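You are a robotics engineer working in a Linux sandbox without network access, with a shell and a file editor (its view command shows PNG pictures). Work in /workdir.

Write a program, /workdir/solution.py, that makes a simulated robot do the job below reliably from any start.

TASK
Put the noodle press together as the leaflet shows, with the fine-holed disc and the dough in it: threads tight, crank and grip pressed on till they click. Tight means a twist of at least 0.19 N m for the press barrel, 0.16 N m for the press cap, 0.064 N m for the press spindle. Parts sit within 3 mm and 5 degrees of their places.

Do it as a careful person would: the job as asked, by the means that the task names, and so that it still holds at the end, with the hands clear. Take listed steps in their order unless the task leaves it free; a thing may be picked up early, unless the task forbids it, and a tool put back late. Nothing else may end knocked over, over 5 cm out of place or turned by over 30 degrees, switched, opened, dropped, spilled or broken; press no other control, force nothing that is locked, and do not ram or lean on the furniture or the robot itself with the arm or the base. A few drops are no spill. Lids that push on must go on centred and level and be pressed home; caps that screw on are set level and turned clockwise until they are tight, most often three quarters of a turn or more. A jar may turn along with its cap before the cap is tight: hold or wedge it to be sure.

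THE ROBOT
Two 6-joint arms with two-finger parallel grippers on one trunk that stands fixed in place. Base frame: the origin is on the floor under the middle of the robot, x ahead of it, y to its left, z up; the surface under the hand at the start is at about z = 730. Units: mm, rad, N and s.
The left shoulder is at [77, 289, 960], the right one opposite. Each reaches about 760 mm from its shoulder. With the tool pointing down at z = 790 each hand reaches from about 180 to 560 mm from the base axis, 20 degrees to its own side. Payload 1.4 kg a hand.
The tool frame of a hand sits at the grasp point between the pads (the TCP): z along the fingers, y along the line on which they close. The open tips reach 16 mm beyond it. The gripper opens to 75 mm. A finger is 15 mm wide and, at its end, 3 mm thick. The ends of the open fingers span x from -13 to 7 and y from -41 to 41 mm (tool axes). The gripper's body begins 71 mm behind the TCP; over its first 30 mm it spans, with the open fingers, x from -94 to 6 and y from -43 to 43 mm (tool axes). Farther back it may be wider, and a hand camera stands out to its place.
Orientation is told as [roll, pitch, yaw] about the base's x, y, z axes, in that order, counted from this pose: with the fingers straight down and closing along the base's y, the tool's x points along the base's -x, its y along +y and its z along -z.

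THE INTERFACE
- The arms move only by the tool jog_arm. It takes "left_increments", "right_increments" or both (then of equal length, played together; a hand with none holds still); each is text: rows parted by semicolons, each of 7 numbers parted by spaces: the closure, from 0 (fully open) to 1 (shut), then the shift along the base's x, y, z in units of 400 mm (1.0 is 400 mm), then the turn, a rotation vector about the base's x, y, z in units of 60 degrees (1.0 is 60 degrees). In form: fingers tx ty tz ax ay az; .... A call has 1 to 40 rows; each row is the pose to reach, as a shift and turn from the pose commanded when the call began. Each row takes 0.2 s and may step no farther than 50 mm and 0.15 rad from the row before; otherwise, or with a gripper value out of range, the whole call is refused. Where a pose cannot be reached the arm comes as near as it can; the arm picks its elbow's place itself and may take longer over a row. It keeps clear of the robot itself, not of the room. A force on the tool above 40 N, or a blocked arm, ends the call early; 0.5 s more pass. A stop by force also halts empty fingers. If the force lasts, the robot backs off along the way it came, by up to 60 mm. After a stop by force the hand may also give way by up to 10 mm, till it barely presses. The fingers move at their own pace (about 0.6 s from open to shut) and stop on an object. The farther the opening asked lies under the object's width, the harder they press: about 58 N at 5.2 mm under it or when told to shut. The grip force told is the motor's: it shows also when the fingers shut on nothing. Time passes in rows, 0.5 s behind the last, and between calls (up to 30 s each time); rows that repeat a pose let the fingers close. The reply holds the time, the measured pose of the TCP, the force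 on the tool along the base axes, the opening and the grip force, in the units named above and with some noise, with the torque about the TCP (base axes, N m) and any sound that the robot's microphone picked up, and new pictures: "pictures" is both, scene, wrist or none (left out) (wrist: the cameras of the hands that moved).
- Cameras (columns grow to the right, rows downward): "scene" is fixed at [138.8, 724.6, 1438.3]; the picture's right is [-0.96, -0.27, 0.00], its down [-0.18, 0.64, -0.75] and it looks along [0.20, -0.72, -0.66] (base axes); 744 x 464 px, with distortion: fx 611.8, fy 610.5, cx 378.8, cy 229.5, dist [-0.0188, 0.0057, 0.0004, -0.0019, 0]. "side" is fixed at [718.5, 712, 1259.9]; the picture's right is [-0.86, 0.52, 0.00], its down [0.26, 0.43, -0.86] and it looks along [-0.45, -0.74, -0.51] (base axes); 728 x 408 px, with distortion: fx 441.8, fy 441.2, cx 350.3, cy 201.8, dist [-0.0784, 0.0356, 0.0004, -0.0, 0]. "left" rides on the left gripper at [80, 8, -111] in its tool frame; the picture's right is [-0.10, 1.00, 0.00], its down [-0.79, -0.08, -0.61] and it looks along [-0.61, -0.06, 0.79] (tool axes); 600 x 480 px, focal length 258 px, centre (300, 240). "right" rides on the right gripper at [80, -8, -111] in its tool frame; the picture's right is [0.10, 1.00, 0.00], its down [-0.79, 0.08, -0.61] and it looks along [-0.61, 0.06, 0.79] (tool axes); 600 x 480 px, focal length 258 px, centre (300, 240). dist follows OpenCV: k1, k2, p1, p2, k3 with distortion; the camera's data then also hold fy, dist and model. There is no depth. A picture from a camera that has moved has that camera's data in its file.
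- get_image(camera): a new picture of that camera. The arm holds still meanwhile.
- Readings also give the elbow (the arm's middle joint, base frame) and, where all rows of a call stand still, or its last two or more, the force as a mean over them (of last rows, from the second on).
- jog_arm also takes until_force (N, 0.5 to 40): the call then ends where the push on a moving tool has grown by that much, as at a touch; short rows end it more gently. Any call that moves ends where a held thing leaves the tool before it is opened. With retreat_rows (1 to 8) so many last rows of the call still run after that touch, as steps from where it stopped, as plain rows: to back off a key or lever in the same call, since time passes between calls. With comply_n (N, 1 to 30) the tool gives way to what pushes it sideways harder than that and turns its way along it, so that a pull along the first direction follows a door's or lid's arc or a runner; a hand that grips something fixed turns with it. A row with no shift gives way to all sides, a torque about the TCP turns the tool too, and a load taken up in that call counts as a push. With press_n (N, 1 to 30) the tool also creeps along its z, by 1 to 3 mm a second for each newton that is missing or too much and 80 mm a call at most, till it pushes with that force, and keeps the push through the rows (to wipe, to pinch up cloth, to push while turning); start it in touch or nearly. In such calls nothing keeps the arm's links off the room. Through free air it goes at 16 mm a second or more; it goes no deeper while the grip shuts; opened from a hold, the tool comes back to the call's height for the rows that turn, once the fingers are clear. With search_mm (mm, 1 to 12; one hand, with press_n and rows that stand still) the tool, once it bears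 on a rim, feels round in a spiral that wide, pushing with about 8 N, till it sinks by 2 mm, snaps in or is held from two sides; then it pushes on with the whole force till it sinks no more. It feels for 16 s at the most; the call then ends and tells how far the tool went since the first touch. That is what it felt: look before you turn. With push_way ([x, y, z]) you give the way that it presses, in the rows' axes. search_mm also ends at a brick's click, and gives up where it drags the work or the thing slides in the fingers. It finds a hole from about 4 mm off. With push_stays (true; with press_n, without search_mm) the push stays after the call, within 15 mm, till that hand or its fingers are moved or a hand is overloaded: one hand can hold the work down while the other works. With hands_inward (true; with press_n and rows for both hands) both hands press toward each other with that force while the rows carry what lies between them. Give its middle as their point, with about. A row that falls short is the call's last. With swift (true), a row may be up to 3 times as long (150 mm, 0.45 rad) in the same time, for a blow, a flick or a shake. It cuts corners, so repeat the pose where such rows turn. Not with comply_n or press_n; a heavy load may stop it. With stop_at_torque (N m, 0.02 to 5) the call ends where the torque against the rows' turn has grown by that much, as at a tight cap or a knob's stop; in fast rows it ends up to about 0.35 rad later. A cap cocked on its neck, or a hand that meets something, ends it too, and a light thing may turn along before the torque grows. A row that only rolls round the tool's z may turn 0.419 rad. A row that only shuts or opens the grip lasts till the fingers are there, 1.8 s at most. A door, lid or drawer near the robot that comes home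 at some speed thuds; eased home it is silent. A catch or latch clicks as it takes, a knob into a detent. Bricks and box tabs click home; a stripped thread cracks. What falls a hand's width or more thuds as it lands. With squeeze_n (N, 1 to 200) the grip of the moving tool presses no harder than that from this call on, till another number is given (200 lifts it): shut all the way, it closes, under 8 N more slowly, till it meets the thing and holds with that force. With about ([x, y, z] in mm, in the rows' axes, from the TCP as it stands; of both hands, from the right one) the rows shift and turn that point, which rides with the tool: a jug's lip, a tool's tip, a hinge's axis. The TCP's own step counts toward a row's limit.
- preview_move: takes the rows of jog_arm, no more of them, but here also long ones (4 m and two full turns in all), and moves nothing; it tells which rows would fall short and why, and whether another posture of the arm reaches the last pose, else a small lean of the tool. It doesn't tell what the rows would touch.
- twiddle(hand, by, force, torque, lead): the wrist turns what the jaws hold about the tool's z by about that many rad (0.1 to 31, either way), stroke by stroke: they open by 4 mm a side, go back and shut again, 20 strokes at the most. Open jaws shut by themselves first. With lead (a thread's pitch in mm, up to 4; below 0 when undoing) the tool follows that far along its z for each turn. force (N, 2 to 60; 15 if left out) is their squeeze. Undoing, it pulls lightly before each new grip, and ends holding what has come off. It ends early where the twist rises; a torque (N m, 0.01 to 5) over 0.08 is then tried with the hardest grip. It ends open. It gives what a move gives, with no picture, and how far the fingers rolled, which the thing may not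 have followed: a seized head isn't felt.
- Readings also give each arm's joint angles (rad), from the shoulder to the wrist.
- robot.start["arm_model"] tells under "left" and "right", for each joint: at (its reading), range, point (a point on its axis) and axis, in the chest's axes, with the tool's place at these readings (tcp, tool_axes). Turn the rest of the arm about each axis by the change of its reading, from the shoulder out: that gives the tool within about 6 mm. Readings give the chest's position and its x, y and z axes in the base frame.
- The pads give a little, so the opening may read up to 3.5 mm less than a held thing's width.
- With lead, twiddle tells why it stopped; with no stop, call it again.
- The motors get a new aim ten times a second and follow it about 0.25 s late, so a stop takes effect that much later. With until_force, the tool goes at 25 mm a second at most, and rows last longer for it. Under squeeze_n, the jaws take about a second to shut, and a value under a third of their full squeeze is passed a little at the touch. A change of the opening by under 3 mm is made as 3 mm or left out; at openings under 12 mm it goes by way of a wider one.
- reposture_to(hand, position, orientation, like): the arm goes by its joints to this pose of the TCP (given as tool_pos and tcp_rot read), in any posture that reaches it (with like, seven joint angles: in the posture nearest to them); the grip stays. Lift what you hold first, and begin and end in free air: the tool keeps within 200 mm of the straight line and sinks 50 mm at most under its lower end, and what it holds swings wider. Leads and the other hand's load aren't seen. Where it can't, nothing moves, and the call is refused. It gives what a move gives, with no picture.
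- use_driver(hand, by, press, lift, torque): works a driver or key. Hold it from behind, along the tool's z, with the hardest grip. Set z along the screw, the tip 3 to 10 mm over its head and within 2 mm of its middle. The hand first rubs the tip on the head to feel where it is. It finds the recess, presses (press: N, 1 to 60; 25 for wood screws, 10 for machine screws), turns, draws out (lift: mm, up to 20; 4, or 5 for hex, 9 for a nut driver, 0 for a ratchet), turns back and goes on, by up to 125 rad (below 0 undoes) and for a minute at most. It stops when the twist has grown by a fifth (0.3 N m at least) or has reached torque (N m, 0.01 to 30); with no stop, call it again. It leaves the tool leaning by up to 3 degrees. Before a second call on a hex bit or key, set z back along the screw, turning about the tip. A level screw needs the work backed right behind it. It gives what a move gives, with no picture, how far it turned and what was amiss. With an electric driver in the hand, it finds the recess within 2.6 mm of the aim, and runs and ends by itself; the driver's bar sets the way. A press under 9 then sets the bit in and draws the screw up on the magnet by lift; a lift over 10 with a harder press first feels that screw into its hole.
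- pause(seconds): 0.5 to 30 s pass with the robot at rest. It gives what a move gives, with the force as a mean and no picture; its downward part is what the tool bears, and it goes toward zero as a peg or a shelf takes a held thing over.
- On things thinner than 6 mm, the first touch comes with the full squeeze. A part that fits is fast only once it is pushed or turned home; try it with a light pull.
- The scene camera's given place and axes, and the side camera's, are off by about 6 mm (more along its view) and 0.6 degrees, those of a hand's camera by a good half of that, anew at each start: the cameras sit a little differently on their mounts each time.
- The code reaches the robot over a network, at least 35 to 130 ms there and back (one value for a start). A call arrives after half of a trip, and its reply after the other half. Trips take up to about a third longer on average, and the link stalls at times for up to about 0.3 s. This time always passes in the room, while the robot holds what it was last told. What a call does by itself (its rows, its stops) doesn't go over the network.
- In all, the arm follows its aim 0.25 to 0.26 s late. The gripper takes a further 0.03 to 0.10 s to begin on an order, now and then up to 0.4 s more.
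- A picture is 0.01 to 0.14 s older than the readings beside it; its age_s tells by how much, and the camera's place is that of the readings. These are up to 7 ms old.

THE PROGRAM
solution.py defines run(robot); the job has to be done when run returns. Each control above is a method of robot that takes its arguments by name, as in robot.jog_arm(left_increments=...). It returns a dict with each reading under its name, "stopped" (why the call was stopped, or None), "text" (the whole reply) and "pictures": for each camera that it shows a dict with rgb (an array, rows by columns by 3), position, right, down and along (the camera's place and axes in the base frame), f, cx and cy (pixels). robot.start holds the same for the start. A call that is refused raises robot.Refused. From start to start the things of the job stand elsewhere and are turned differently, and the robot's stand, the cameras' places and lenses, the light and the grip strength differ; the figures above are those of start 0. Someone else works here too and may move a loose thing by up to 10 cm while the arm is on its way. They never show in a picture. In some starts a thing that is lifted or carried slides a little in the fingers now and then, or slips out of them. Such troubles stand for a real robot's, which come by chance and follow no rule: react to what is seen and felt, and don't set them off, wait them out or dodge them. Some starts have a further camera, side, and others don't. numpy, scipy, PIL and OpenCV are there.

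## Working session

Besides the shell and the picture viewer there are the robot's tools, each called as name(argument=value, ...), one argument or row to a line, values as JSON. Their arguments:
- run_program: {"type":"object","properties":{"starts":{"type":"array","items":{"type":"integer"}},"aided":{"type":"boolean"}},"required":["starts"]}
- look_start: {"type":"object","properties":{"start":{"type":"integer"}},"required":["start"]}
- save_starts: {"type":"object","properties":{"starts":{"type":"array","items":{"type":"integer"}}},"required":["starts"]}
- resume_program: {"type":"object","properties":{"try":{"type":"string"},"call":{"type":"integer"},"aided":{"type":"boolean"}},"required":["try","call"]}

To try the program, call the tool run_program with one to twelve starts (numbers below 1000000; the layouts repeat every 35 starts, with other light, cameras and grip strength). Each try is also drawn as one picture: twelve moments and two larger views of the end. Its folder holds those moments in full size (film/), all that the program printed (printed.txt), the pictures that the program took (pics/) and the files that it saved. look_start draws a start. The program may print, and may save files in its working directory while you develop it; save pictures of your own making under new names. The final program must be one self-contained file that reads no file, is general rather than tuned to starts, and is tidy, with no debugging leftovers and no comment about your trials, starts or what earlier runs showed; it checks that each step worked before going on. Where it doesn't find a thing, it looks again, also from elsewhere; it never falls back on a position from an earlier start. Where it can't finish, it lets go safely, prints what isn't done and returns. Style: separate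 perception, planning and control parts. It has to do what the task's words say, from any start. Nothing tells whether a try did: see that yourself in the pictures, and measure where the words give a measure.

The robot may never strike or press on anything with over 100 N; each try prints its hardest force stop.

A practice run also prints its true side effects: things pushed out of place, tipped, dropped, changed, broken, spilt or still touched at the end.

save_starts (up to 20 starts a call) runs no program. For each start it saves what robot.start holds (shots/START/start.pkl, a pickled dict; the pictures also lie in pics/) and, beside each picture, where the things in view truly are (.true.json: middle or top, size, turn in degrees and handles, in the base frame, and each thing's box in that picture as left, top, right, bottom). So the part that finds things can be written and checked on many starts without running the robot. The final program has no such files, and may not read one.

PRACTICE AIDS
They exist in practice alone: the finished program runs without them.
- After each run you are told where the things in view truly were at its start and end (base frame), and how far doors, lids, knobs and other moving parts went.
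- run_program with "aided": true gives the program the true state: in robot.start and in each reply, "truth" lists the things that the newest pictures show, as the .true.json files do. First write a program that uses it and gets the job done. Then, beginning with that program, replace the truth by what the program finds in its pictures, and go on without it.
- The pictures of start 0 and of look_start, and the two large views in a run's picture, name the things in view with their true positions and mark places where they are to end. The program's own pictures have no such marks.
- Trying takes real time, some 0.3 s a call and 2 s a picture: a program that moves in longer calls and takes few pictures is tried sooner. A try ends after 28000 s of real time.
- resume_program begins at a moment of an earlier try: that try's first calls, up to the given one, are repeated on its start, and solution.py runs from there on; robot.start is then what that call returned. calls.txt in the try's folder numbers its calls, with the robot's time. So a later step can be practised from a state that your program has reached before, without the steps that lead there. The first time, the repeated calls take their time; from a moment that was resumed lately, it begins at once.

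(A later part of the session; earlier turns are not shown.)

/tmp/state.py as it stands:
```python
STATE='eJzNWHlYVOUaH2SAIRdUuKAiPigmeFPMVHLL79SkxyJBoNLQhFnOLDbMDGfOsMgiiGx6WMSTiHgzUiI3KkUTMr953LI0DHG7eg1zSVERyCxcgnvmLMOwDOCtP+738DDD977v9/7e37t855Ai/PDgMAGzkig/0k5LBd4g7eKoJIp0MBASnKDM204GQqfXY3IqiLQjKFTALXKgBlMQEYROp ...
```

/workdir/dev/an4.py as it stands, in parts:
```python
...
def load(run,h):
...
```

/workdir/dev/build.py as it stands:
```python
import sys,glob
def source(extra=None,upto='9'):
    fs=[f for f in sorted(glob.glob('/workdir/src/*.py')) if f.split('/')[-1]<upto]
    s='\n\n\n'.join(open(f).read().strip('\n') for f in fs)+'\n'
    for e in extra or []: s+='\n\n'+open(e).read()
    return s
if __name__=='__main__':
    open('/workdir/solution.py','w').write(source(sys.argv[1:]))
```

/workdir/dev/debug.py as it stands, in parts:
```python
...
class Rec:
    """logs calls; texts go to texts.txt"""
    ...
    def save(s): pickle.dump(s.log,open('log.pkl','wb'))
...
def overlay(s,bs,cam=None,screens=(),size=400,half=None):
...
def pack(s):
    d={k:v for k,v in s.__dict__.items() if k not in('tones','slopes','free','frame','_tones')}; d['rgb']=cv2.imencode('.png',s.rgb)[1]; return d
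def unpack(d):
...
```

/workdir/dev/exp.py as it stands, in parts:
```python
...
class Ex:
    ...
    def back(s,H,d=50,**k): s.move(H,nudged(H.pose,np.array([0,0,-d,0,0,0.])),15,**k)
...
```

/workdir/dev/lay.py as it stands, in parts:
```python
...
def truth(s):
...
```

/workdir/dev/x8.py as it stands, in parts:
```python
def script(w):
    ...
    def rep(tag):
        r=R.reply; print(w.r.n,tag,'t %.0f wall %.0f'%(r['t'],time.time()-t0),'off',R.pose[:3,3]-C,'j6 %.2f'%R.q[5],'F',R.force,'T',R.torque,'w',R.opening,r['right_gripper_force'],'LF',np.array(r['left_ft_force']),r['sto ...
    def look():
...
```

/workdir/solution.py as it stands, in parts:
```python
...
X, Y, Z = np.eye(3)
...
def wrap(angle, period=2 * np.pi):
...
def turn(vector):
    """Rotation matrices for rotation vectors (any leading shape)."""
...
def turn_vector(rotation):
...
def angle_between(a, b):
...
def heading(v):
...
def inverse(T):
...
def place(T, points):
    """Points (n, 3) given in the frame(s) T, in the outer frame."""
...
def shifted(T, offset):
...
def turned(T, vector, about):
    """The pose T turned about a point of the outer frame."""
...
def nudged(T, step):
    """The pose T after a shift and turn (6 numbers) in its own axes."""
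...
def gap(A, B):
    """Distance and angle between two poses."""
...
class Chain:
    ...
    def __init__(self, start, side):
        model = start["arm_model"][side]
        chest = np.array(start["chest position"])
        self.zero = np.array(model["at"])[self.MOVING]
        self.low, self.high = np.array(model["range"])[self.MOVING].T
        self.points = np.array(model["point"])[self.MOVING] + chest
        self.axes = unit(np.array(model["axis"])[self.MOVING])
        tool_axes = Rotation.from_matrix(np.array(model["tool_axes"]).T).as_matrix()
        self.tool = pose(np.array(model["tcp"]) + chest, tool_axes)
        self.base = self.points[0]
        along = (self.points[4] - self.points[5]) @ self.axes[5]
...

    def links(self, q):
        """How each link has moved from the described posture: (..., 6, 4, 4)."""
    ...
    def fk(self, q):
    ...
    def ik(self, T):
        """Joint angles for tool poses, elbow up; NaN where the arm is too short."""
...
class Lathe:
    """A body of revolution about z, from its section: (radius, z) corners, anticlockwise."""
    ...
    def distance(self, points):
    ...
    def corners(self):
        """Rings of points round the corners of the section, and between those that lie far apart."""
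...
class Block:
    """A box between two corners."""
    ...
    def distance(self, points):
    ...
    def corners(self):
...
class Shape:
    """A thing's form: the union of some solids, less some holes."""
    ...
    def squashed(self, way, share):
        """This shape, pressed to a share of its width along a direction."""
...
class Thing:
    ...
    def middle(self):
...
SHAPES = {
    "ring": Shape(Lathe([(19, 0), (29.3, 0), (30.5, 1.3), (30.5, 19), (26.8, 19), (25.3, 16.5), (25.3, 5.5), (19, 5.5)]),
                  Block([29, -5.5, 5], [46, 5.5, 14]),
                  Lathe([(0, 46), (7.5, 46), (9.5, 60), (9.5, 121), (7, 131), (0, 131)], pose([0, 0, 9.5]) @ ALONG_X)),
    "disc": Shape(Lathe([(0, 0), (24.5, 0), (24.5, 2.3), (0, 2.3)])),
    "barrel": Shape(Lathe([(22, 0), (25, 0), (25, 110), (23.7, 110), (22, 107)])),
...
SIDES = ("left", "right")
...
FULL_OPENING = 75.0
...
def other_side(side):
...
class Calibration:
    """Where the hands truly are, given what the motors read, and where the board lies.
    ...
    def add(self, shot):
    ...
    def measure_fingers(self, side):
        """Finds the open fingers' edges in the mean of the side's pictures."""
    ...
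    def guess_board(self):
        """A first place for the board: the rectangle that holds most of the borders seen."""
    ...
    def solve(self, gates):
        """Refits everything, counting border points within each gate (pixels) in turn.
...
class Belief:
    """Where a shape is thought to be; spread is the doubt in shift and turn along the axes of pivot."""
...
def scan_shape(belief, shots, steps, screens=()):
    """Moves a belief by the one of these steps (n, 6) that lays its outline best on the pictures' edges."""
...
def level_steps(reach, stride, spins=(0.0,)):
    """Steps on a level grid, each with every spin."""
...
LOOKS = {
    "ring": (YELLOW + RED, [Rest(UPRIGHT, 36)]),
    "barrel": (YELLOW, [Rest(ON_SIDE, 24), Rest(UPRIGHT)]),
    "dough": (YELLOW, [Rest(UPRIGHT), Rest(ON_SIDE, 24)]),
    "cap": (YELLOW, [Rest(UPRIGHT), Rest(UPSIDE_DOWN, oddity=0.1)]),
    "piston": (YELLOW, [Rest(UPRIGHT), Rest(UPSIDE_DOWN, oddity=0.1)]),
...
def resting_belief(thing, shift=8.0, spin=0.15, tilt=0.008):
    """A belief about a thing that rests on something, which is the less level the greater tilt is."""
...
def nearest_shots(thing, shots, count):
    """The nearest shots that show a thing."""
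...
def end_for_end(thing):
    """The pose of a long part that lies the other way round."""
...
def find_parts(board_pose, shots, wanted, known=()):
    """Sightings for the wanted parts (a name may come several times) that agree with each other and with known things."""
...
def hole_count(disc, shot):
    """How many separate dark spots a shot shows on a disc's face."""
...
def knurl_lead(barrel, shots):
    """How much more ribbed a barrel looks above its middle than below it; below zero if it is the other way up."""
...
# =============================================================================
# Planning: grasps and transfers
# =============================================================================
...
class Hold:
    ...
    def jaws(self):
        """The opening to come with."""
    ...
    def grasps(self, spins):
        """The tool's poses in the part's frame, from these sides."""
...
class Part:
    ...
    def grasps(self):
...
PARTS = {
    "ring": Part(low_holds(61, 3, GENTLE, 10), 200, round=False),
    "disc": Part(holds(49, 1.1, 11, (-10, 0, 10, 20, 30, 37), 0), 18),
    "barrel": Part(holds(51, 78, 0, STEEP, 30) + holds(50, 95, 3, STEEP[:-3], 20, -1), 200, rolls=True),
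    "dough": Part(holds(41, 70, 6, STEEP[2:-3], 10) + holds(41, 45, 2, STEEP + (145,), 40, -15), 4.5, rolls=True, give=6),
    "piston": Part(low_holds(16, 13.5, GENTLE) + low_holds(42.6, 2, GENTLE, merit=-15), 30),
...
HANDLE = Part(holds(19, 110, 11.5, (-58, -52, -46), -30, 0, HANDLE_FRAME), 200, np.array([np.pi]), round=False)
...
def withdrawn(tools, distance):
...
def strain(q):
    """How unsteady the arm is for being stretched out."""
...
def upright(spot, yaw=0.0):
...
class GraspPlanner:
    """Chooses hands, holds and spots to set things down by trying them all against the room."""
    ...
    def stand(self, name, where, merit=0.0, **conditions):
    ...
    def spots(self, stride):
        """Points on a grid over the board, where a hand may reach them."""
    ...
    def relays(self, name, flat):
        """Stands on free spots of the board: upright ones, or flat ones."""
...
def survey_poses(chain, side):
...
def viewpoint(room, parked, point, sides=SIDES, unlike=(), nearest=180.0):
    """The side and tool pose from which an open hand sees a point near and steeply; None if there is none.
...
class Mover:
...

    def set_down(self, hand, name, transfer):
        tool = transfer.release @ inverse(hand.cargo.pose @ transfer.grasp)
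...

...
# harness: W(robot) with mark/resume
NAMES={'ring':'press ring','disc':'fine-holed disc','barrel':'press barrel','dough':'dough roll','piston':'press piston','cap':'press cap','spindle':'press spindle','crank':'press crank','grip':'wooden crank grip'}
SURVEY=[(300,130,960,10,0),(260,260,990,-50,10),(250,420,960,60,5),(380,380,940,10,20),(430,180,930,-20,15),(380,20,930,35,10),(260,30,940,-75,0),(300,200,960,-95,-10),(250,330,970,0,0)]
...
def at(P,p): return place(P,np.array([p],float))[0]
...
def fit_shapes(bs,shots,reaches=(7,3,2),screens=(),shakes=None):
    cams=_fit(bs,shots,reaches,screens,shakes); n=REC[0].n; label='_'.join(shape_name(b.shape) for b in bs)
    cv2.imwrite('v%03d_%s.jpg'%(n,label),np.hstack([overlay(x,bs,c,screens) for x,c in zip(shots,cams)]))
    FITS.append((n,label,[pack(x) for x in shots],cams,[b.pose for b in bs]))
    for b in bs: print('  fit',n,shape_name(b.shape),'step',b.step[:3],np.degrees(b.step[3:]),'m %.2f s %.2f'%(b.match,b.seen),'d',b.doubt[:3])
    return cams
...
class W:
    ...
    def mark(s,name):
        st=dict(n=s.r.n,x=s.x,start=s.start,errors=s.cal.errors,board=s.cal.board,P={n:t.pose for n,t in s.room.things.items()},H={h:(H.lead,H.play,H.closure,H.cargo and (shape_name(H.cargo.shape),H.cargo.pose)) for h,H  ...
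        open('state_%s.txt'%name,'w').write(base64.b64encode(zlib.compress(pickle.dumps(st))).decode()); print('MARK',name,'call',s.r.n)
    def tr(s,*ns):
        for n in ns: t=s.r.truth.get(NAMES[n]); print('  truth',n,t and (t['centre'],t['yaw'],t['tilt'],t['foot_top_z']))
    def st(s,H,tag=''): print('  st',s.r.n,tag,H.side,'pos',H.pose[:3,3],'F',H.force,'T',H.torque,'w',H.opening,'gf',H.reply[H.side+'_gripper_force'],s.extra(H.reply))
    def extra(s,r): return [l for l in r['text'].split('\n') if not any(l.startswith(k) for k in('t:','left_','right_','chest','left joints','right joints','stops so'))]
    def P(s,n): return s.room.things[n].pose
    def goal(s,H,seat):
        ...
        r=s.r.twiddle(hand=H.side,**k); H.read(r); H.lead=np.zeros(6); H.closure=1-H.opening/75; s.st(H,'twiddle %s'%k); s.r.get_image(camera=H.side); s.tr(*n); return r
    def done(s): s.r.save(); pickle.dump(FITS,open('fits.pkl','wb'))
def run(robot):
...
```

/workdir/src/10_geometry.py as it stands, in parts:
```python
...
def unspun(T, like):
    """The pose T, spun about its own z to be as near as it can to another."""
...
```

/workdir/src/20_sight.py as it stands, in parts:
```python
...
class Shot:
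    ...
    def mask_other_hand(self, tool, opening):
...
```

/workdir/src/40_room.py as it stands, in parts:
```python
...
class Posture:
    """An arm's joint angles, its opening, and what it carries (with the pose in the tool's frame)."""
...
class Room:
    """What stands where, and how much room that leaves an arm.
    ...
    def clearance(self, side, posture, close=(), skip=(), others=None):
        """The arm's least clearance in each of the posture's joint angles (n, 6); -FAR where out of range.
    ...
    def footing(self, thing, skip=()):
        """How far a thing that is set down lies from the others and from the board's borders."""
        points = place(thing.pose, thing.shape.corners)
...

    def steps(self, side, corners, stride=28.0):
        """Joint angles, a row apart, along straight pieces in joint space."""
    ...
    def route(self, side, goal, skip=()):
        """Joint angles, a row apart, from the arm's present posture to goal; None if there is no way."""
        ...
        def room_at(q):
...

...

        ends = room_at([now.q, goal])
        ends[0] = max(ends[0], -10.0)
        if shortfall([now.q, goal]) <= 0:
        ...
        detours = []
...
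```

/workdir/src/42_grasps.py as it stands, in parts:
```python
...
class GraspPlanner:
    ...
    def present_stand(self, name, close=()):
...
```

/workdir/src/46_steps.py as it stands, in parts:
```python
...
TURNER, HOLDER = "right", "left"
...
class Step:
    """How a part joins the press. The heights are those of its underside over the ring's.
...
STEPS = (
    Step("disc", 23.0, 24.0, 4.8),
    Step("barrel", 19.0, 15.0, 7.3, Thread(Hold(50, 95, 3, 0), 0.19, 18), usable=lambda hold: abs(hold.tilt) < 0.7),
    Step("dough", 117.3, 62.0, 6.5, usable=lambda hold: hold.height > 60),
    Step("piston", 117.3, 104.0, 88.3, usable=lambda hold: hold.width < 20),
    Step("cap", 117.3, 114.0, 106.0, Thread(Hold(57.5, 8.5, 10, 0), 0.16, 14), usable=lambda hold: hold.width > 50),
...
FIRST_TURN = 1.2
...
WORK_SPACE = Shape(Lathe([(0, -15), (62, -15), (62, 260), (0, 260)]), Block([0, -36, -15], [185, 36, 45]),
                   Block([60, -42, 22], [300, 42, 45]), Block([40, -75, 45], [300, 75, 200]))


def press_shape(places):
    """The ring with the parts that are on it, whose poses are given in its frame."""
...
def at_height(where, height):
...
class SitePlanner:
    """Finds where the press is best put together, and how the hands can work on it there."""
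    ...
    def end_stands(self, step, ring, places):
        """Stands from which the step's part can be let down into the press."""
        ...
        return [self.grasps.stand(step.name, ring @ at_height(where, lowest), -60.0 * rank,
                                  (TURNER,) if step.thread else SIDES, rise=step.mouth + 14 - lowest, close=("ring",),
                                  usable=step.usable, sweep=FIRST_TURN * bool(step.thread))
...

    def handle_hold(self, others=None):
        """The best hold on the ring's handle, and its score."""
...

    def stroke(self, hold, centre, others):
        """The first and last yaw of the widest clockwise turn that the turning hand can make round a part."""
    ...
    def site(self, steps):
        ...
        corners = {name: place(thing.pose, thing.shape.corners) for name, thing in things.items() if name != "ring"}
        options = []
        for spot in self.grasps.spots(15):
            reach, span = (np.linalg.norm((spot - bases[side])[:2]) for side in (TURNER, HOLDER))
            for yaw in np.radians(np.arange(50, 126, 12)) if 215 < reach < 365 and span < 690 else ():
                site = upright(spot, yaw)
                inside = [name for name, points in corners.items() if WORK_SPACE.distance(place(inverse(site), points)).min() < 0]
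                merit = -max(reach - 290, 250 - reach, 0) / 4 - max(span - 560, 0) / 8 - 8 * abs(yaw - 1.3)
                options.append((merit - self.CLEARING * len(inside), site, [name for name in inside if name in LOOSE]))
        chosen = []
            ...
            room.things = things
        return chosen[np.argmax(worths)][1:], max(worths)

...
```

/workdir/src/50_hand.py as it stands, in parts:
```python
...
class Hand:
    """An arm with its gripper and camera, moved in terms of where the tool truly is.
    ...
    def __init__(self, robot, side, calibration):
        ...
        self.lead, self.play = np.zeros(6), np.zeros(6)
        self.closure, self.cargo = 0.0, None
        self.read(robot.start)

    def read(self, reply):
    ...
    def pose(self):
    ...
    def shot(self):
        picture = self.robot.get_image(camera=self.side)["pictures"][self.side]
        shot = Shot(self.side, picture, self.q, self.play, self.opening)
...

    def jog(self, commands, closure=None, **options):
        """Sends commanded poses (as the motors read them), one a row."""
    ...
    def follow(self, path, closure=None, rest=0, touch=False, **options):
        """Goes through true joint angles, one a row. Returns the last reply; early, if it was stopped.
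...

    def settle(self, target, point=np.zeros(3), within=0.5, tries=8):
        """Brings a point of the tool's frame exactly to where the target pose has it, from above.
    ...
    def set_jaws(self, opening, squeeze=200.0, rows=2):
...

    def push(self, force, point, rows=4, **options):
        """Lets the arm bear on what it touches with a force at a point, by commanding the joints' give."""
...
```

```bash
cd /workdir; python3 - <<'E'
def sub(p,*pairs):
    s=open(p).read()
    for a,b in zip(pairs[::2],pairs[1::2]):
        assert a in s,(p,a); s=s.replace(a,b)
    open(p,'w').write(s)
sub('src/46_steps.py','return chosen[np.argmax(worths)][1:], max(worths)','return chosen[np.argmax(worths)][1:]',
 '(TURNER,) if step.thread else SIDES','(TURNER,) if step.thread or step.clicks else SIDES','Step("disc", 23.0, 24.0, 4.8)','Step("disc", 21.5, 24.5, 4.8)',
 '''    def handle_hold(self''','''    def spot_for_disc(self, site):
        """The pose of the ring at which a hand best brings the disc to it: where it is, the site, or elsewhere."""
        things, ring = self.room.things, self.room.things["ring"]
        options = [(0, ring.pose), (0, site)]
        options += [(stand.merit - 30, stand.pose) for stand in self.grasps.relays("ring", False)[:30] if stand.best > -20]
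        start, worths = self.grasps.present_stand("disc"), []
        for merit, where in options:
            things["ring"] = Thing(ring.shape, where)
            worths.append(merit + self.grasps.links(PARTS["disc"], [start] + self.end_stands(STEPS[0], where, {}))[0, 1])
        things["ring"] = ring
        return options[np.argmax(worths)][1]

    def handle_hold(self''')
sub('src/40_room.py','''        ends = room_at([now.q, goal])
''','''        if not np.isfinite(goal).all():
            return None
        ends = room_at([now.q, goal])
''')
s=open('src/50_hand.py').read()
s=s.replace("self.closure, self.cargo = 0.0, None","self.closure, self.hold, self.cargo = 0.0, None, None")
s=s.replace("within=0.5, tries=8","within=0.6, tries=3")
s=s[:s.index('    def push(')]+'''    def swing(self, centre, angle, sink=0.0, stride=0.2, **options):
        """Turns the tool by an angle about the upright line through centre, and lowers it meanwhile."""
        start = self.pose
        shares = np.linspace(0, 1, int(abs(angle) / stride) + 2)
        tools = np.array([shifted(turned(start, share * angle * Z, centre), -share * sink * Z) for share in shares])
        return self.follow(self.chain.ik(tools), swift=True, **options)

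    def push(self, anchor, force, point):
        """Lets the arm, whose motors would rest at anchor, bear on what it touches with a force at a point."""
        torques = self.chain.torques(self.joints, force, point)
        command = anchor + torques / self.STIFFNESS + np.clip(torques / 0.3, -1, 1) * self.DEAD_BAND
        start = self.q + self.lead
        count = int(np.abs(command - start).max() / 0.03) + 2
        reply = self.jog(self.chain.fk(np.vstack([np.linspace(start, command, count + 1)[1:], command])))
        self.lead = np.zeros(6) if reply["stopped"] else command - self.q
        return reply

    def relax(self):
        """Commands the joints to where they are, so that the arm bears on nothing."""
        return self.push(self.q, np.zeros(3), np.zeros(3))
'''
open('src/50_hand.py','w').write(s)
E
cat > src/34_follow.py <<'E'
# =============================================================================
# Perception: keeping track of things from near
# =============================================================================

def refit(thing, shots, reaches=(12, 32)):
    """A belief about a resting thing that may have shifted, and perhaps turned a little."""
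    tilt = 0.05 if getattr(thing, "tilted", False) else 0.008
    best = None
    for reach in reaches:
        belief = resting_belief(thing, reach / 2, tilt=tilt)
        scan_shape(belief, shots, level_steps(reach, 1.5, (-0.08, -0.04, 0, 0.04, 0.08)))
        fit_shapes([belief], shots, (5, 3, 2), shakes=0.7 * (len(shots) > 1))
        if best is None or belief.match > best.match + 0.08:
            best = belief
        if best.match > 0.65:
            break
    return best


def held_belief(tool, cargo, slide):
    """A belief about what a hand holds: centred by the jaws, free to slide and swing between them."""
    return Belief(cargo.shape, tool @ cargo.pose, [slide, slide / 3, slide, 0.005 * slide, 0.025 * slide, 0.005 * slide],
                  tool @ pose(8 * Z))


def slide_steps(reach):
    """Steps by which a held thing may have slid and swung between the jaws."""
    line = np.arange(-reach, reach + 0.1, 1.5)
    return np.array([(x, 0, z, 0, swing, 0) for x in line for z in line for swing in line * 0.025])


def press_belief(ring, height, shift):
    """A belief about the press that lets it lean a little about its axis at a height."""
    return Belief(ring.shape, ring.pose, [shift, shift, 1.5, 0.008, 0.008, 0.01 * shift], ring.pose @ pose(height * Z))


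def levelled(where, height):
    """The pose that stands upright and has the same point on its axis at a height."""
    return pose(place(where, height * Z[None])[0] - height * Z, turn(heading(where[:3, 0]) * Z))
E
cat > src/60_mover.py <<'E'
# =============================================================================
# Control: moving through the room, taking parts up and setting them down
# =============================================================================

class Trouble(Exception):
    """Something did not go as planned."""


@dataclass
class Cargo(Thing):
    """A part in a hand (its pose is in the tool's frame), and the grasp and place by which it was taken."""

    name: str
    grasp: np.ndarray
    origin: np.ndarray


class Mover:
    """Moves the hands through the room, and parts with them."""

    def __init__(self, robot, calibration, room, planner):
        self.room, self.planner = room, planner
        self.hands = {side: Hand(robot, side, calibration) for side in SIDES}

    @staticmethod
    def check(hand):
        """Raises Trouble if the hand's last move did not come to its end."""
        stopped = hand.reply["stopped"] or ("out of reach" if "out of reach" in hand.reply["text"] else None)
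        if stopped and "left the tool" in stopped:
            hand.cargo = None
        if stopped:
            raise Trouble("the %s hand was stopped (%s)" % (hand.side, stopped))

    def move(self, hand, tool, speed, **options):
        """Takes the hand straight to a pose nearby."""
        path = hand.line(tool, speed)
        if hand.chain.room(path).min() < 0:
            raise Trouble("the %s hand cannot go straight on" % hand.side)
        hand.follow(path, **options)
        self.check(hand)

    def travel(self, hand, tool, opening=None):
        """Takes the hand to a pose on a free way; an empty hand takes the opening meanwhile."""
        self.room.postures = {side: each.posture for side, each in self.hands.items()}
        if opening is not None:
            self.room.postures[hand.side].opening = max(opening, hand.opening)
        path = self.room.route(hand.side, hand.chain.ik(tool))
        if path is None:
            raise Trouble("there is no free way for the %s hand" % hand.side)
        hand.follow(path, None if opening is None else 1 - opening / FULL_OPENING)
        self.check(hand)

    def park(self, *sides):
        for side in sides:
            hand = self.hands[side]
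            tool = hand.chain.fk(self.planner.parked[side].q)
            if gap(hand.pose, tool)[0] > 20:
                self.travel(hand, tool)

    def grip(self, hand, name, part, hold, grasp):
        """Closes the hand on a part, after a last look at it. Returns the pose that it was seen at."""
        thing = self.room.things[name]
        expected = thing.pose
        self.travel(hand, withdrawn(expected @ grasp, self.planner.STAND_OFF), hold.jaws)
        belief = refit(thing, [hand.shot()])
        if belief.match < 0.5 or np.linalg.norm(Thing(thing.shape, belief.pose).middle - thing.middle) > 16:
            raise Trouble("the %s is not where it was" % name)
        thing.pose = belief.pose
        tool = (unspun(thing.pose, expected) if part.round else thing.pose) @ grasp
        self.move(hand, withdrawn(tool, 22), 15)
        hand.hold = hold
        self.move(hand, tool, 6)
        hand.set_jaws(0, part.squeeze, 6)
        if not -4.4 - part.give < hand.opening - hold.width < 2:
            raise Trouble("the jaws closed to %.0f mm on the %s" % (hand.opening, name))
        return thing.pose

    def pick(self, name, transfer):
        hand, part, things = self.hands[transfer.side], PARTS[name], self.room.things
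        seen = self.grip(hand, name, part, transfer.hold, transfer.grasp)
        held, shape = inverse(hand.pose) @ seen, SHAPES[name]
        held[1, 3] -= (held @ transfer.grasp)[1, 3]
        if part.give:
            shape = shape.squashed(held[1, :3], (hand.opening + 0.5) / transfer.hold.width)
        hand.cargo = Cargo(shape, held, name, transfer.grasp, seen)
        rest = getattr(things.pop(name), "rest", None)
        if rest and rest.support:
            things[name + "'s " + rest.support] = Thing(SHAPES[rest.support], seen @ pose(-rest.height * Z))
        self.move(hand, shifted(hand.pose, part.rise * Z), 8)
        self.look_in_hand(hand)
        return hand

    @staticmethod
    def look_in_hand(hand):
        belief = held_belief(hand.pose, hand.cargo, 3.0)
        fit_shapes([belief], [hand.shot()], (8, 4, 2))
        hand.cargo.pose = inverse(hand.pose) @ belief.pose

    def let_go(self, hand, opening=None):
        """Opens the hand and draws it away, as far as it can go straight back."""
        hand.set_jaws(opening or hand.hold.jaws)
        hand.hold = hand.cargo = None
        path = hand.line(withdrawn(hand.pose, self.planner.STAND_OFF), 8)
        path = path[np.cumprod(hand.chain.room(path) > 0.04) > 0]
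        if len(path):
            hand.follow(path)
            self.check(hand)

    def set_down(self, hand, goal, release):
        """Sets the hand's cargo down at goal; release is the tool's pose there if nothing has slid."""
        cargo = hand.cargo
        tool = release @ inverse(cargo.pose @ cargo.grasp)
        self.travel(hand, shifted(tool, PARTS[cargo.name].rise * Z))
        self.move(hand, shifted(tool, -3 * Z), 5, touch=True)
        self.room.things[cargo.name] = Thing(SHAPES[cargo.name], goal)
        self.let_go(hand)

    def fetch(self, name, ends):
        """Takes a part up so that it can go to one of the end stands, if need be after setting it down anew."""
        for _ in range(5):
            transfers = self.planner.transfers(name, ends) or self.planner.transfers(name, ends, tuple(self.room.things))
            if not transfers:
                raise Trouble("no hand can bring the %s to its place" % name)
            self.park(other_side(transfers[0].side))
            hand = self.pick(name, transfers[0])
            if len(transfers) == 1:
                return hand, transfers[0]
            self.set_down(hand, transfers[0].goal, transfers[0].release)
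        raise Trouble("the %s does not come to lie well" % name)

    def shift(self, name, ends):
        """Moves a part to one of the end stands."""
        hand, transfer = self.fetch(name, ends)
        self.set_down(hand, transfer.goal, transfer.release)

    def free_hands(self):
        """Puts back what the hands carry, lets go of what they grip, and parks them."""
        for hand in self.hands.values():
            hand.relax()
            if hand.cargo:
                try:
                    self.move(hand, shifted(hand.pose, 25 * Z), 8)
                    self.set_down(hand, hand.cargo.origin, hand.cargo.origin @ hand.cargo.grasp)
                except Trouble as trouble:
                    print("While putting a part back:", trouble)
            if hand.hold:
                self.let_go(hand)
        try:
            self.park(*SIDES)
        except Trouble:
            self.park(*SIDES[::-1])
E
cat > src/62_scout.py <<'E'
# =============================================================================
# Control: looking round
# =============================================================================

class Scout:
    """Takes the hand cameras to where they show things, and keeps the room's list of things true."""

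    def __init__(self, mover, calibration):
        self.mover, self.calibration, self.room = mover, calibration, mover.room

    def first_survey(self):
        """Takes pictures all over the workplace and calibrates the arms by them."""
        def glide(hand, q):
            hand.follow(self.room.steps(hand.side, [hand.joints, q], 36))
            self.mover.check(hand)

        calibration, hands, parked = self.calibration, self.mover.hands, self.mover.planner.parked
        glide(hands["left"], parked["left"].q)
        for side in SIDES[::-1]:
            for tool in survey_poses(hands[side].chain, side):
                glide(hands[side], hands[side].chain.ik(tool))
                calibration.add(hands[side].shot())
            glide(hands[side], parked[side].q)
            calibration.measure_fingers(side)
        calibration.guess_board()
        agreeing = calibration.solve((60, 40, 25, 15, 8, 5, 3, 2, 2))
        if min(agreeing.values()) < 100:
            raise Trouble("the board is not to be seen")
        return calibration.shots

    def survey(self):
        """Takes pictures all over the workplace, each time from somewhat other places."""
        shots, room = [], self.room
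        for side in SIDES:
            hand = self.mover.hands[side]
            for tool in survey_poses(hand.chain, side):
                tools = nudged(tool, room.random.normal(0, [20, 20, 15, 0.06, 0.06, 0.12], (20, 6)))
                q = hand.chain.ik(tools)
                good = (room.clearance(side, Posture(q), others=self.mover.hands[other_side(side)].posture) > 2 * room.WIDE) & (strain(q) < 9)
                if good.any():
                    self.mover.travel(hand, tools[good.argmax()], FULL_OPENING)
                    shots.append(hand.shot())
            self.mover.park(side)
        return shots

    def take_stock(self, shots, names):
        """Finds the named parts in shots and enters them in the room. Returns the names not found."""
        things = self.room.things
        others = {name: thing for name, thing in things.items() if name not in names and not name.startswith("spare")}
        wanted = ["press" if name == "ring" and "barrel" not in names else name for name in names]
        sightings = find_parts(self.calibration.board_pose, shots, wanted + ["disc"] * 2, others.values())
        discs = [sighting for sighting in sightings if sighting.name == "disc"]
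        holes = [max(hole_count(disc.pose, shot) for shot in nearest_shots(disc, shots, 2)) for disc in discs]
        found = {"spare disc %d" % k: disc for k, disc in enumerate(discs)}
        if "disc" in names and max(holes, default=0) >= 18:
            found["disc"] = found.pop("spare disc %d" % np.argmax(holes))
        for sighting in sightings:
            if sighting.name == "barrel" and knurl_lead(sighting.pose, nearest_shots(sighting, shots, 4)) < 0:
                sighting.pose = end_for_end(sighting)
            if sighting.name == "dough" and sighting.pose[2, 2] < -0.1:
                sighting.pose = end_for_end(sighting)
            if sighting.name in ("ring", "press"):
                found["ring"] = Thing(things.get("ring", sighting).shape, sighting.pose)
            elif sighting.name != "disc":
                found[sighting.name] = sighting
        things.update(found)
        return [name for name in names if name not in found]

    def look_at(self, point, sides=SIDES, dip=1.1, across=None):
        """A near picture of a point by one of these hands; the other one stays where it is."""
        hands = self.mover.hands
        view = viewpoint(self.room, point, {side: hands[other_side(side)].posture for side in sides}, dip, across)
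        if view is None:
            raise Trouble("no hand can look at %s" % np.rint(point))
        self.mover.travel(hands[view[0]], view[1], FULL_OPENING)
        return hands[view[0]].shot()
E
cat > src/64_fitter.py <<'E'
# =============================================================================
# Control: fitting parts to the press
# =============================================================================

class Fitter:
    """Sets parts on the press, screws or presses them home, and checks them."""

    HOVER = 3.0

    def __init__(self, mover, scout, sites):
        self.mover, self.scout, self.sites = mover, scout, sites
        self.room, self.hands = mover.room, mover.hands
        self.places = {}

    @property
    def ring(self):
        return self.room.things["ring"]

    def note(self, name, where):
        """Records where a part is on the press (in the ring's frame), or with None that it is not on it."""
        self.places.pop(name, None)
        self.places.update({} if where is None else {name: where})
        self.ring.shape = press_shape(self.places)

    def below(self, step):
        """The press without the step's part."""
        return Thing(press_shape({name: where for name, where in self.places.items() if name != step.name}), self.ring.pose)

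    # ---- setting on

    def set_on(self, step):
        """Brings the step's part into the press's mouth, as the other hand's camera looks on from the side."""
        hand, transfer = self.mover.fetch(step.name, self.sites.end_stands(step, self.ring.pose, self.places))
        home = inverse(self.ring.pose) @ transfer.goal
        tool = transfer.release @ inverse(hand.cargo.pose @ hand.cargo.grasp)
        self.mover.travel(hand, shifted(tool, (step.mouth + 22 - home[2, 3]) * Z))
        mouth = (self.ring.pose @ at_height(home, step.mouth))[:3, 3]
        watcher = self.hands[other_side(hand.side)]
        self.scout.look_at(mouth, [watcher.side], 0.45, hand.pose[:3, 0] - 0.7 * hand.pose[:3, 2])
        for _ in range(5):
            self._align(step, hand, watcher, home)
            if self._enter(step, hand, watcher, home):
                break
            self.mover.move(hand, self._tool_for(hand, home, step.mouth + 10), 5)
        else:
            raise Trouble("the %s does not go in" % step.name)
        if step.clicks:
            self._press_home(step, hand, watcher)
        elif step.thread:
            hand.swing((self.ring.pose @ home)[:3, 3], -FIRST_TURN, 2, 0.1, touch=True)
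        elif step.entry < step.mouth - 8:
            self.mover.move(hand, self._tool_for(hand, home, step.entry), 5, touch=True)
        self.note(step.name, at_height(home, step.entry if step.thread else step.seat))
        self.mover.let_go(hand, min(hand.hold.jaws, hand.hold.width + (9 if step.name == "piston" else 16)))

    def _tool_for(self, hand, home, height):
        """The tool's pose that has the cargo at a height over its home."""
        where = self.ring.pose @ at_height(home, height)
        if PARTS[hand.cargo.name].round:
            where = unspun(where, hand.pose @ hand.cargo.pose)
        return where @ inverse(hand.cargo.pose)

    def _watch(self, step, hand, watcher, home, wide=False):
        """Finds the cargo and the press in both hands' pictures. Returns the cargo's pose from the mouth."""
        shots = [hand.shot(), watcher.shot()]
        shots[1].mask_other_hand(hand.pose, hand.opening)
        cargo, press = held_belief(hand.pose, hand.cargo, 3.0 if wide else 1.2), press_belief(self.ring, step.mouth, 5 if wide else 2)
        if wide:
            scan_shape(cargo, shots, slide_steps(9))
            scan_shape(press, shots, level_steps(15, 1.5, (-0.06, 0, 0.06)), [(cargo.shape, cargo.pose)])
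        fit_shapes([cargo, press], shots, (6, 3, 2), shakes=[0, 1.5])
        if min(cargo.match, press.match) < 0.4:
            raise Trouble("the %s or the press is not to be seen" % step.name)
        hand.cargo.pose, self.ring.pose = inverse(hand.pose) @ cargo.pose, levelled(press.pose, step.mouth)
        return inverse(self.ring.pose @ at_height(home, step.mouth)) @ cargo.pose

    def _align(self, step, hand, watcher, home):
        """Brings the cargo to hover just over the mouth."""
        for attempt in range(7):
            off = self._watch(step, hand, watcher, home, wide=attempt == 0)
            if np.hypot(*off[:2, 3]) < 0.6 + 0.12 * attempt and abs(off[2, 3] - self.HOVER) < 2.2:
                return
            hand.settle(self._tool_for(hand, home, step.mouth + self.HOVER), hand.cargo.pose[:3, 3])
            self.mover.check(hand)

    def _enter(self, step, hand, watcher, home):
        """Lets the cargo down a little way, and tells whether it is in the mouth."""
        depth = min(step.mouth - step.entry, 6)
        if depth <= 0:
            return True
        self.mover.move(hand, shifted(hand.pose, -(self.HOVER + depth + 4) * Z), 3.5, touch=True, rest=2)
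        off = self._watch(step, hand, watcher, home)
        return off[2, 3] < -1.5 and np.hypot(*off[:2, 3]) < 1.5 + PARTS[step.name].give

    # ---- making fast

    def _hold_handle(self):
        holder = self.hands[HOLDER]
        hold, score = self.sites.handle_hold(self.hands[TURNER].posture)
        if not np.isfinite(score):
            raise Trouble("no hand can hold the handle")
        self.mover.grip(holder, "ring", HANDLE, hold, hold.grasps(HANDLE.spins)[0])
        return holder

    def _press_home(self, step, hand, holder):
        """Pushes the held part down, harder and harder, till it clicks."""
        if step.name == "grip":
            self._hold_handle()
        anchor, start = hand.q, hand.pose @ hand.cargo.pose
        for force in np.arange(6, 37, 3):
            now = hand.pose @ hand.cargo.pose
            drift = (now - start)[:3, 3] * [1, 1, 0]
            anchor = anchor + 0.6 * (hand.chain.ik(shifted(hand.pose, -drift)) - hand.joints)
            sunk = hand.chain.ik(shifted(hand.pose, (start - now)[2, 3] * Z)) - hand.joints
            reply = hand.push(anchor - sunk, -force * Z, now[:3, 3])
            if "click" in reply["text"] or reply["stopped"]:
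                break
        hand.relax()
        if holder.hold:
            self.mover.let_go(holder)

    def screw(self, step):
        """Turns the step's part, stroke by stroke, till the fingers slip on it; the other hand holds the handle."""
        thread, hand = step.thread, self.hands[TURNER]
        self.mover.park(TURNER)
        holder = self._hold_handle()
        part = Thing(SHAPES[step.name], self.ring.pose @ self.places[step.name])
        first, last = self.sites.stroke(thread.hold, part.pose[:3, 3], holder.posture)

        def tool(yaw):
            return pose(part.pose[:3, 3]) @ thread.hold.grasps(np.array([yaw]))[0]

        def yaw_now():
            return (first + last) / 2 + wrap(heading(-hand.pose[:3, 0]) - (first + last) / 2)

        self.mover.travel(hand, withdrawn(tool(first), 30), thread.hold.jaws)
        hand.hold, left = thread.hold, 2 * np.pi * (2 + 1.5 * (step.entry - step.seat) / thread.pitch)
        while left > 0:
            self._follow_part(step, part, hand)
            self.mover.move(hand, tool(first), 10)
            hand.set_jaws(0, thread.squeeze, 1)
            if abs(hand.opening + 1 - thread.hold.width) > 3:
                raise Trouble("the jaws closed to %.0f mm on the %s" % (hand.opening, step.name))
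            sink = thread.pitch * (first - last) / (2 * np.pi)
            reply = hand.swing(part.pose[:3, 3], last - yaw_now(), sink, touch=True, rest=1, stop_at_torque=1.15 * thread.twist)
            left -= first - yaw_now()
            if reply["stopped"] and "torque" not in reply["stopped"]:
                self.mover.check(hand)
            if reply["stopped"] and yaw_now() - last > 0.45 and self._wring(hand, part, thread):
                break
            hand.set_jaws(thread.hold.jaws)
            part.pose = shifted(part.pose, -sink * Z)
            hand.follow(hand.chain.ik(np.array([tool(yaw) for yaw in np.linspace(yaw_now(), first, 16)])), swift=True)
            self.mover.check(hand)
        else:
            raise Trouble("the %s does not become tight" % step.name)
        self.note(step.name, at_height(self.places[step.name], step.seat))
        self.mover.let_go(hand)
        self.mover.let_go(holder)

    def _follow_part(self, step, part, hand):
        """Refits the part that is being screwed on, from between the open jaws."""
        belief, below = resting_belief(part, 3, spin=1e-4), self.below(step)
        shots, screens = [hand.shot()], [(below.shape, below.pose)]
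        scan_shape(belief, shots, level_steps(8, 1.0), screens)
        fit_shapes([belief], shots, (5, 3, 2), screens)
        if belief.match < 0.4:
            raise Trouble("the %s is not to be seen on the press" % step.name)
        part.pose = levelled(belief.pose, step.thread.hold.height)
        self.ring.pose[:2, 3] = part.pose[:2, 3]

    def _wring(self, hand, part, thread):
        """A short, slow turn; tells whether the twist at its end is well over what is asked."""
        hand.swing(part.pose[:3, 3], -0.45, stride=0.07, touch=True, rest=2)
        self.mover.check(hand)
        return hand.torque[2] > 0.08 + 1.25 * thread.twist

    # ---- checking

    def inspect(self, step):
        """Looks at the step's part from two sides. Returns its pose from its home, or None if it is not there."""
        home, below = at_height(self.places[step.name], step.seat), self.below(step)
        height = step.seat + SHAPES[step.name].corners[:, 2].max()
        point = (self.ring.pose @ at_height(home, height))[:3, 3]
        dips = (1.25, 1.0) if step.name in ("disc", "dough", "piston") else (0.8, 0.4)
        self.mover.park(HOLDER)
        shots = [self.scout.look_at(point, [TURNER], dips[0])]
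        self.mover.park(TURNER)
        shots.append(self.scout.look_at(point, SIDES, dips[1], point - shots[0].camera[:3, 3]))
        press = press_belief(below, height, 5)
        scan_shape(press, shots, level_steps(15, 1.5, (-0.06, 0, 0.06)))
        where = press.pose @ self.places[step.name]
        part = Belief(SHAPES[step.name], where, [1.5, 1.5, 4, 0.08, 0.08, 0.5])
        spins = np.radians(np.arange(-44, 45, 4)) if step.name == "spindle" else [0]
        scan_shape(part, shots, np.array([(0, 0, z, 0, 0, spin) for z in np.arange(-10, 10.1, 1) for spin in spins]), [(press.shape, press.pose)])
        fit_shapes([part, press], shots, (5, 3, 2), shakes=[0, 1.5])
        if press.match < 0.4:
            raise Trouble("the press is not where it was")
        self.ring.pose = levelled(press.pose, height)
        if part.match < 0.35:
            return None
        found = inverse(self.ring.pose) @ part.pose
        self.note(step.name, upright(at_height(home, found[2, 3])[:3, 3], heading(found[:3, 0])))
        return inverse(home) @ inverse(press.pose) @ part.pose
E
cat > src/70_job.py <<'E'
# =============================================================================
# The job
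# =============================================================================

class Job:
    """Goes through the leaflet's steps, and looks round anew whenever one of them goes wrong."""

    ATTEMPTS = 5

    def __init__(self, robot):
        self.refusal = robot.Refused
        calibration = Calibration(robot.start)
        self.room = Room(calibration)
        self.grasps = GraspPlanner(self.room)
        self.sites = SitePlanner(self.room, self.grasps)
        self.mover = Mover(robot, calibration, self.room, self.grasps)
        self.scout = Scout(self.mover, calibration)
        self.fitter = Fitter(self.mover, self.scout, self.sites)
        self.steps, self.site = list(STEPS), None

    def run(self):
        try:
            self.find_things(self.scout.first_survey())
            self.carry_on()
            print("The noodle press is put together.")
        except (Trouble, self.refusal) as trouble:
            print("Giving up: %s. Not done: %s." % (trouble, ", ".join(step.name for step in self.steps) or "nothing"))
            self.tidy_up()

    def carry_on(self):
        while self.steps:
            self.insist(self.steps[0])
            self.steps.pop(0)
        self.mover.park(*SIDES)

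    def tidy_up(self):
        try:
            self.mover.free_hands()
        except (Trouble, self.refusal) as trouble:
            print("While letting go:", trouble)

    def find_things(self, shots=None):
        """Finds the press and the parts that are not on it."""
        names = ["ring"] + [step.name for step in self.steps if step.name not in self.fitter.places]
        for _ in range(3):
            missing = self.scout.take_stock(shots or self.scout.survey(), names)
            if not missing:
                return
            shots = None
        raise Trouble("the %s is nowhere to be seen" % " and the ".join(missing))

    def insist(self, step):
        for attempt in range(self.ATTEMPTS):
            try:
                if attempt:
                    self.recover(step)
                return self.do(step)
            except (Trouble, self.refusal) as trouble:
                print("Trouble with the %s: %s." % (step.name, trouble))
        raise Trouble("the %s could not be put on" % step.name)

    def recover(self, step):
        self.mover.free_hands()
        if step.name in self.fitter.places and self.fitter.inspect(step) is None:
            self.fitter.note(step.name, None)
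        self.find_things()

    def do(self, step):
        fitter = self.fitter
        if step.name not in fitter.places:
            if step.name in ("disc", "barrel"):
                self.place_ring(step)
            fitter.set_on(step)
        if step.thread:
            fitter.screw(step)
        off = fitter.inspect(step)
        if off is None or np.abs(off[:3, 3]).max() > 2.5 or angle_between(off[:3, 2], Z) > np.radians(4.5):
            raise Trouble("the %s does not sit in its place" % step.name)

    def place_ring(self, step):
        """Brings the ring to where the step can be done, after clearing the site."""
        things = self.room.things
        site, in_the_way = self.sites.site(STEPS[1:])
        for name in in_the_way:
            things["work space"] = Thing(ROOMY_WORK_SPACE, site)
            ends = self.grasps.relays(name, False) + (self.grasps.relays(name, True) if PARTS[name].rolls else [])
            del things["work space"]
            self.mover.shift(name, ends)
        where = self.sites.spot_for_disc(site) if step.name == "disc" else site
        if where is not things["ring"].pose:
            self.mover.shift("ring", [self.grasps.stand("ring", where)])
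            self.fitter.note("ring", None)


def run(robot):
    Job(robot).run()
E
python3 - <<'E'
s=open('/workdir/src/46_steps.py').read()
s=s.replace('''Block([40, -75, 45], [300, 75, 200]))
''','''Block([40, -75, 45], [300, 75, 200]))
ROOMY_WORK_SPACE = Shape(Lathe([(0, -15), (85, -15), (85, 100), (0, 100)]), Block([0, -55, -15], [290, 55, 100]))
''')
s=s.replace('''        options = []
        for spot in self.grasps.spots(15):
            reach, span = (np.linalg.norm((spot - bases[side])[:2]) for side in (TURNER, HOLDER))
            for yaw in np.radians(np.arange(50, 126, 12)) if 215 < reach < 365 and span < 690 else ():
                site = upright(spot, yaw)
                inside = [name for name, points in corners.items() if WORK_SPACE.distance(place(inverse(site), points)).min() < 0]
                merit = -max(reach - 290, 250 - reach, 0) / 4 - max(span - 560, 0) / 8 - 8 * abs(yaw - 1.3)
                options.append(''','''        options, present = [], things["ring"].pose
        for site in [present] + [upright(spot, yaw) for spot in self.grasps.spots(15) for yaw in np.radians(np.arange(50, 126, 12))]:
            reach, span = (np.linalg.norm(site[:2, 3] - bases[side][:2]) for side in (TURNER, HOLDER))
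            if 215 < reach < 365 and span < 690:
                inside = [name for name, points in corners.items() if WORK_SPACE.distance(place(inverse(site), points)).min() < 0]
                merit = (20 * (site is present) - max(reach - 290, 250 - reach, 0) / 4 - max(span - 560, 0) / 8
                         - 8 * abs(heading(site[:3, 0]) - 1.3))
                options.append(''')
open('/workdir/src/46_steps.py','w').write(s)
E
cat > dev/h.py <<'E'
# harness for the whole job: logging, fit pictures, marks (pickled Job) ; STATE resumes
import io
NAMES={'ring':'press ring','disc':'fine-holed disc','barrel':'press barrel','dough':'dough roll','piston':'press piston','cap':'press cap','spindle':'press spindle','crank':'press crank','grip':'wooden crank grip'}
rad=np.radians; REC=[None]; FITS=[]; JOB=[None]; LOG=open('log.txt','w'); T0=time.time()
def log(*a): print(REC[0].n,*a,file=LOG,flush=True)
_print=print
def print(*a,**k):
    _print(*a,**k)
    if 'file' not in k: _print(REC[0].n,'PRINT',*a,file=LOG,flush=True)
def shape_name(sh): return next((k for k,v in SHAPES.items() if v.solids[0].__dict__.get('table',v.solids[0]) is sh.solids[0].__dict__.get('table',sh.solids[0]) or k=='crank' and len(sh.holes)),'x')
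def tr(*ns): return '; '.join('%s %s y%s t%s %s'%((n,)+tuple(REC[0].truth[NAMES[n]][k] for k in('centre','yaw','tilt','foot_top_z'))) for n in ns if NAMES[n] in REC[0].truth).replace('.0','')
def extra(r): return [l[:150] for l in r['text'].split('\n') if not any(l.startswith(k) for k in('t:','left_','right_','chest','left joints','right joints','stops so'))]
def st(H): return '%s pos %s F %s T %s w %s gf %s %s'%(H.side,H.pose[:3,3].round(1),H.force,H.torque,H.opening,H.reply[H.side+'_gripper_force'],extra(H.reply))
_fit=fit_shapes; QUIET=[0]
def fit_shapes(bs,shots,reaches=(7,3,2),screens=(),shakes=None):
    pre=[(b.pose,b.spread,b.pivot,b.step) for b in bs]
    cams=_fit(bs,shots,reaches,screens,shakes)
    if QUIET[0]: return cams
    n=REC[0].n; label='_'.join(shape_name(b.shape) for b in bs)
    cv2.imwrite('v%03d_%s.jpg'%(n,label),np.hstack([overlay(x,bs,c,screens) for x,c in zip(shots,cams)]))
    FITS.append(dumps(dict(n=n,label=label,shots=[dict(pack(x),free=np.packbits(x.free),frame=np.packbits(x.frame)) for x in shots],cams=cams,bs=bs,pre=pre,screens=screens,reaches=reaches,shakes=shakes,truth=dict(REC[0].truth))))
    for b in bs: log('   fit',shape_name(b.shape),b.step[:3].round(1),np.degrees(b.step[3:]).round(1),'m %.2f s %.2f'%(b.match,b.seen))
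    return cams
def hook(cls,name,before=None,after=None):
    f=getattr(cls,name)
    def g(s,*a,**k):
        if before: before(s,*a,**k)
        r=f(s,*a,**k)
        if after: after(s,r,*a,**k)
        return r
    setattr(cls,name,g)
def mark(name):
    j=JOB[0]; j.room.calibration.shots=[]; j.room.calibration.finger_pixels={}
    for h in j.mover.hands.values(): h.reply={k:v for k,v in h.reply.items() if k not in('pictures','truth','arm_model')}
    open('state_%s.txt'%name,'w').write(base64.b64encode(dumps((REC[0].n,j))).decode()); log('MARK',name,'t %.0f wall %.0f'%(max(h.reply['t'] for h in j.mover.hands.values()),time.time()-T0))
def _stock(s,r,shots,names):
    QUIET[0]=0; log('stock missing',r,{n:(t.middle.round().astype(int).tolist(),round(float(t.score),2)) for n,t in s.room.things.items() if hasattr(t,'score')})
hook(Scout,'take_stock',lambda *a:QUIET.__setitem__(0,1),_stock)
hook(GraspPlanner,'transfers',None,lambda s,T,name,*a:log('plan',name,[(t.side,int(round(np.degrees(t.hold.tilt))),t.hold.width,t.goal[:3,3].round().astype(int).tolist(),round(t.goal[2,2])) for t in T]))
hook(SitePlanner,'site',None,lambda s,r,*a:log('site',r[0][:2,3].round(),'%.0f'%np.degrees(heading(r[0][:3,0])),r[1]))
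hook(SitePlanner,'stroke',None,lambda s,r,h,c,o:None)
hook(Mover,'pick',None,lambda s,h,name,t:log('picked',st(h),tr(name)))
hook(Mover,'set_down',lambda s,h,*a:REC.append(h.cargo.name),lambda s,r,h,g,*a:log('set down',g[:3,3].round()))
hook(Fitter,'_watch',None,lambda s,o,step,h,*a,**k:log('  off',o[:3,3].round(1),np.degrees(turn_vector(o[:3,:3])).round(1),'F',h.force,tr(step.name,*{'disc':['ring'],'barrel':['ring'],'crank':['spindle'],'spindle':['cap'],'grip':['crank']}.get(step.name,['barrel']))))
hook(Fitter,'_enter',lambda s,step,*a:mark(step.name+'_over'),lambda s,r,step,h,*a:log('enter',r,st(h)))
hook(Hand,'swing',None,lambda s,r,c,a,*x,**k:log('  swing %.1f'%a,st(s)))
hook(Hand,'push',None,lambda s,r,a,f,p:log('  push %.0f'%-f[2],st(s)))
hook(Fitter,'_follow_part',None,lambda s,r,step,part,h:log('  part',part.pose[:3,3].round(1),tr(step.name,'ring')))
hook(Fitter,'screw',lambda s,step:mark(step.name+'_on'))
hook(Fitter,'inspect',None,lambda s,o,step:log('inspect',step.name,None if o is None else (o[:3,3].round(1),np.degrees(turn_vector(o[:3,:3])).round(1),'yaw %.1f'%np.degrees(heading((s.ring.pose@s.places[step.name])[:3,0]))),tr(step.name,'ring')))
hook(Job,'insist',lambda s,step:mark(step.name))
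def run(robot):
    REC[0]=r=Rec(robot)
    try:
        if 'STATE' in globals():
            r.n,JOB[0]=loads(base64.b64decode(STATE)); JOB[0].refusal=robot.Refused
            try: (globals().get('script') or Job.carry_on)(JOB[0])
            except Trouble as e: print('Gave up',e)
        else: JOB[0]=Job(r); JOB[0].run()
    except Exception:
        import traceback; log(traceback.format_exc()); raise
    finally: r.save(); pickle.dump(FITS,open('fits.pkl','wb')); log('END wall %.0f'%(time.time()-T0))
E
cat >> dev/debug.py <<'E'
import io
def _named():
    d={('cls',k):v for k,v in globals().items() if isinstance(v,type) and v.__module__==Shape.__module__}
    d.update({('shape',k):v for k,v in SHAPES.items()}); d.update({('table',k,i):s.table for k,v in SHAPES.items() for i,s in enumerate(v.solids) if hasattr(s,'table')})
    d.update({('step',s.name):s for s in STEPS}); d.update({('rest',k,i):r for k,v in LOOKS.items() for i,r in enumerate(v[1])}); return d
def dumps(o):
    ids={id(v):k for k,v in _named().items()}; f=io.BytesIO()
    class P(pickle.Pickler):
        def persistent_id(s,x): return repr(ids[id(x)]) if id(x) in ids else 'robot' if isinstance(x,Rec) else 'none' if isinstance(x,type) and issubclass(x,Exception) else None
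    P(f).dump(o); return zlib.compress(f.getvalue(),1)
def loads(b):
    d={repr(k):v for k,v in _named().items()}
    class U(pickle.Unpickler):
        def persistent_load(s,k): return globals().get('REC',[None])[0] if k=='robot' else d.get(k)
    return U(io.BytesIO(zlib.decompress(b))).load()
E
sed -i "s/if k not in('tones','slopes','free','frame','_tones')/if k not in('tones','slopes','free','frame','materials')/" dev/debug.py
cat > dev/go.sh <<'E'
#!/bin/bash
# go.sh [RUNDIR MARK [script]] : builds solution.py with the harness, resuming from the mark if given
cd /workdir
if [ -z "$1" ]; then python3 dev/build.py dev/debug.py dev/h.py; else d=$(ls -d runs/$1* | head -1); echo "STATE='$(cat $d/state_$2.txt)'" > /tmp/state.py
python3 dev/build.py dev/debug.py dev/h.py /tmp/state.py $3; echo $d; grep "MARK $2 " $d/log.txt | tail -1; fi; python3 -m py_compile solution.py
E
dev/go.sh; python3 -m pyflakes solution.py 2>/dev/null | head
```

```text
(no output)
```

```bash
cd /workdir
cat > dev/ed.py <<'E'
def sub(p,*pairs):
    p='/workdir/'+p; s=open(p).read()
    for a,b in zip(pairs[::2],pairs[1::2]):
        assert s.count(a)>=1,(p,a); s=s.replace(a,b)
    open(p,'w').write(s)
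E
cd dev; python3 - <<'E'
from ed import sub
sub('src/62_scout.py','''        others = {name: thing for name, thing in things.items() if name not in names and not name.startswith("spare")}
        wanted = ["press" if name == "ring" and "barrel" not in names else name for name in names]
        sightings = find_parts(self.calibration.board_pose, shots, wanted + ["disc"] * 2, others.values())
''','''        spares = ["spare disc %d" % k for k in range(3) if "disc" in names]
        wanted = ["press" if name == "ring" and "barrel" not in names else name for name in names] + ["disc"] * len(spares[1:])
        sightings = find_parts(self.calibration.board_pose, shots, wanted, [things[name] for name in things if name not in names + spares])
''','''        found = {"spare disc %d" % k: disc for k, disc in enumerate(discs)}
        if "disc" in names and max(holes, default=0) >= 18:
            found["disc"] = found.pop("spare disc %d" % np.argmax(holes))
''','''        found = dict(zip(spares, discs))
        if max(holes, default=0) >= 18:
            found["disc"] = found.pop(spares[np.argmax(holes)])
        for name in spares:
            things.pop(name, None)
''')
E
./go.sh
```

```text
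(no output)
```

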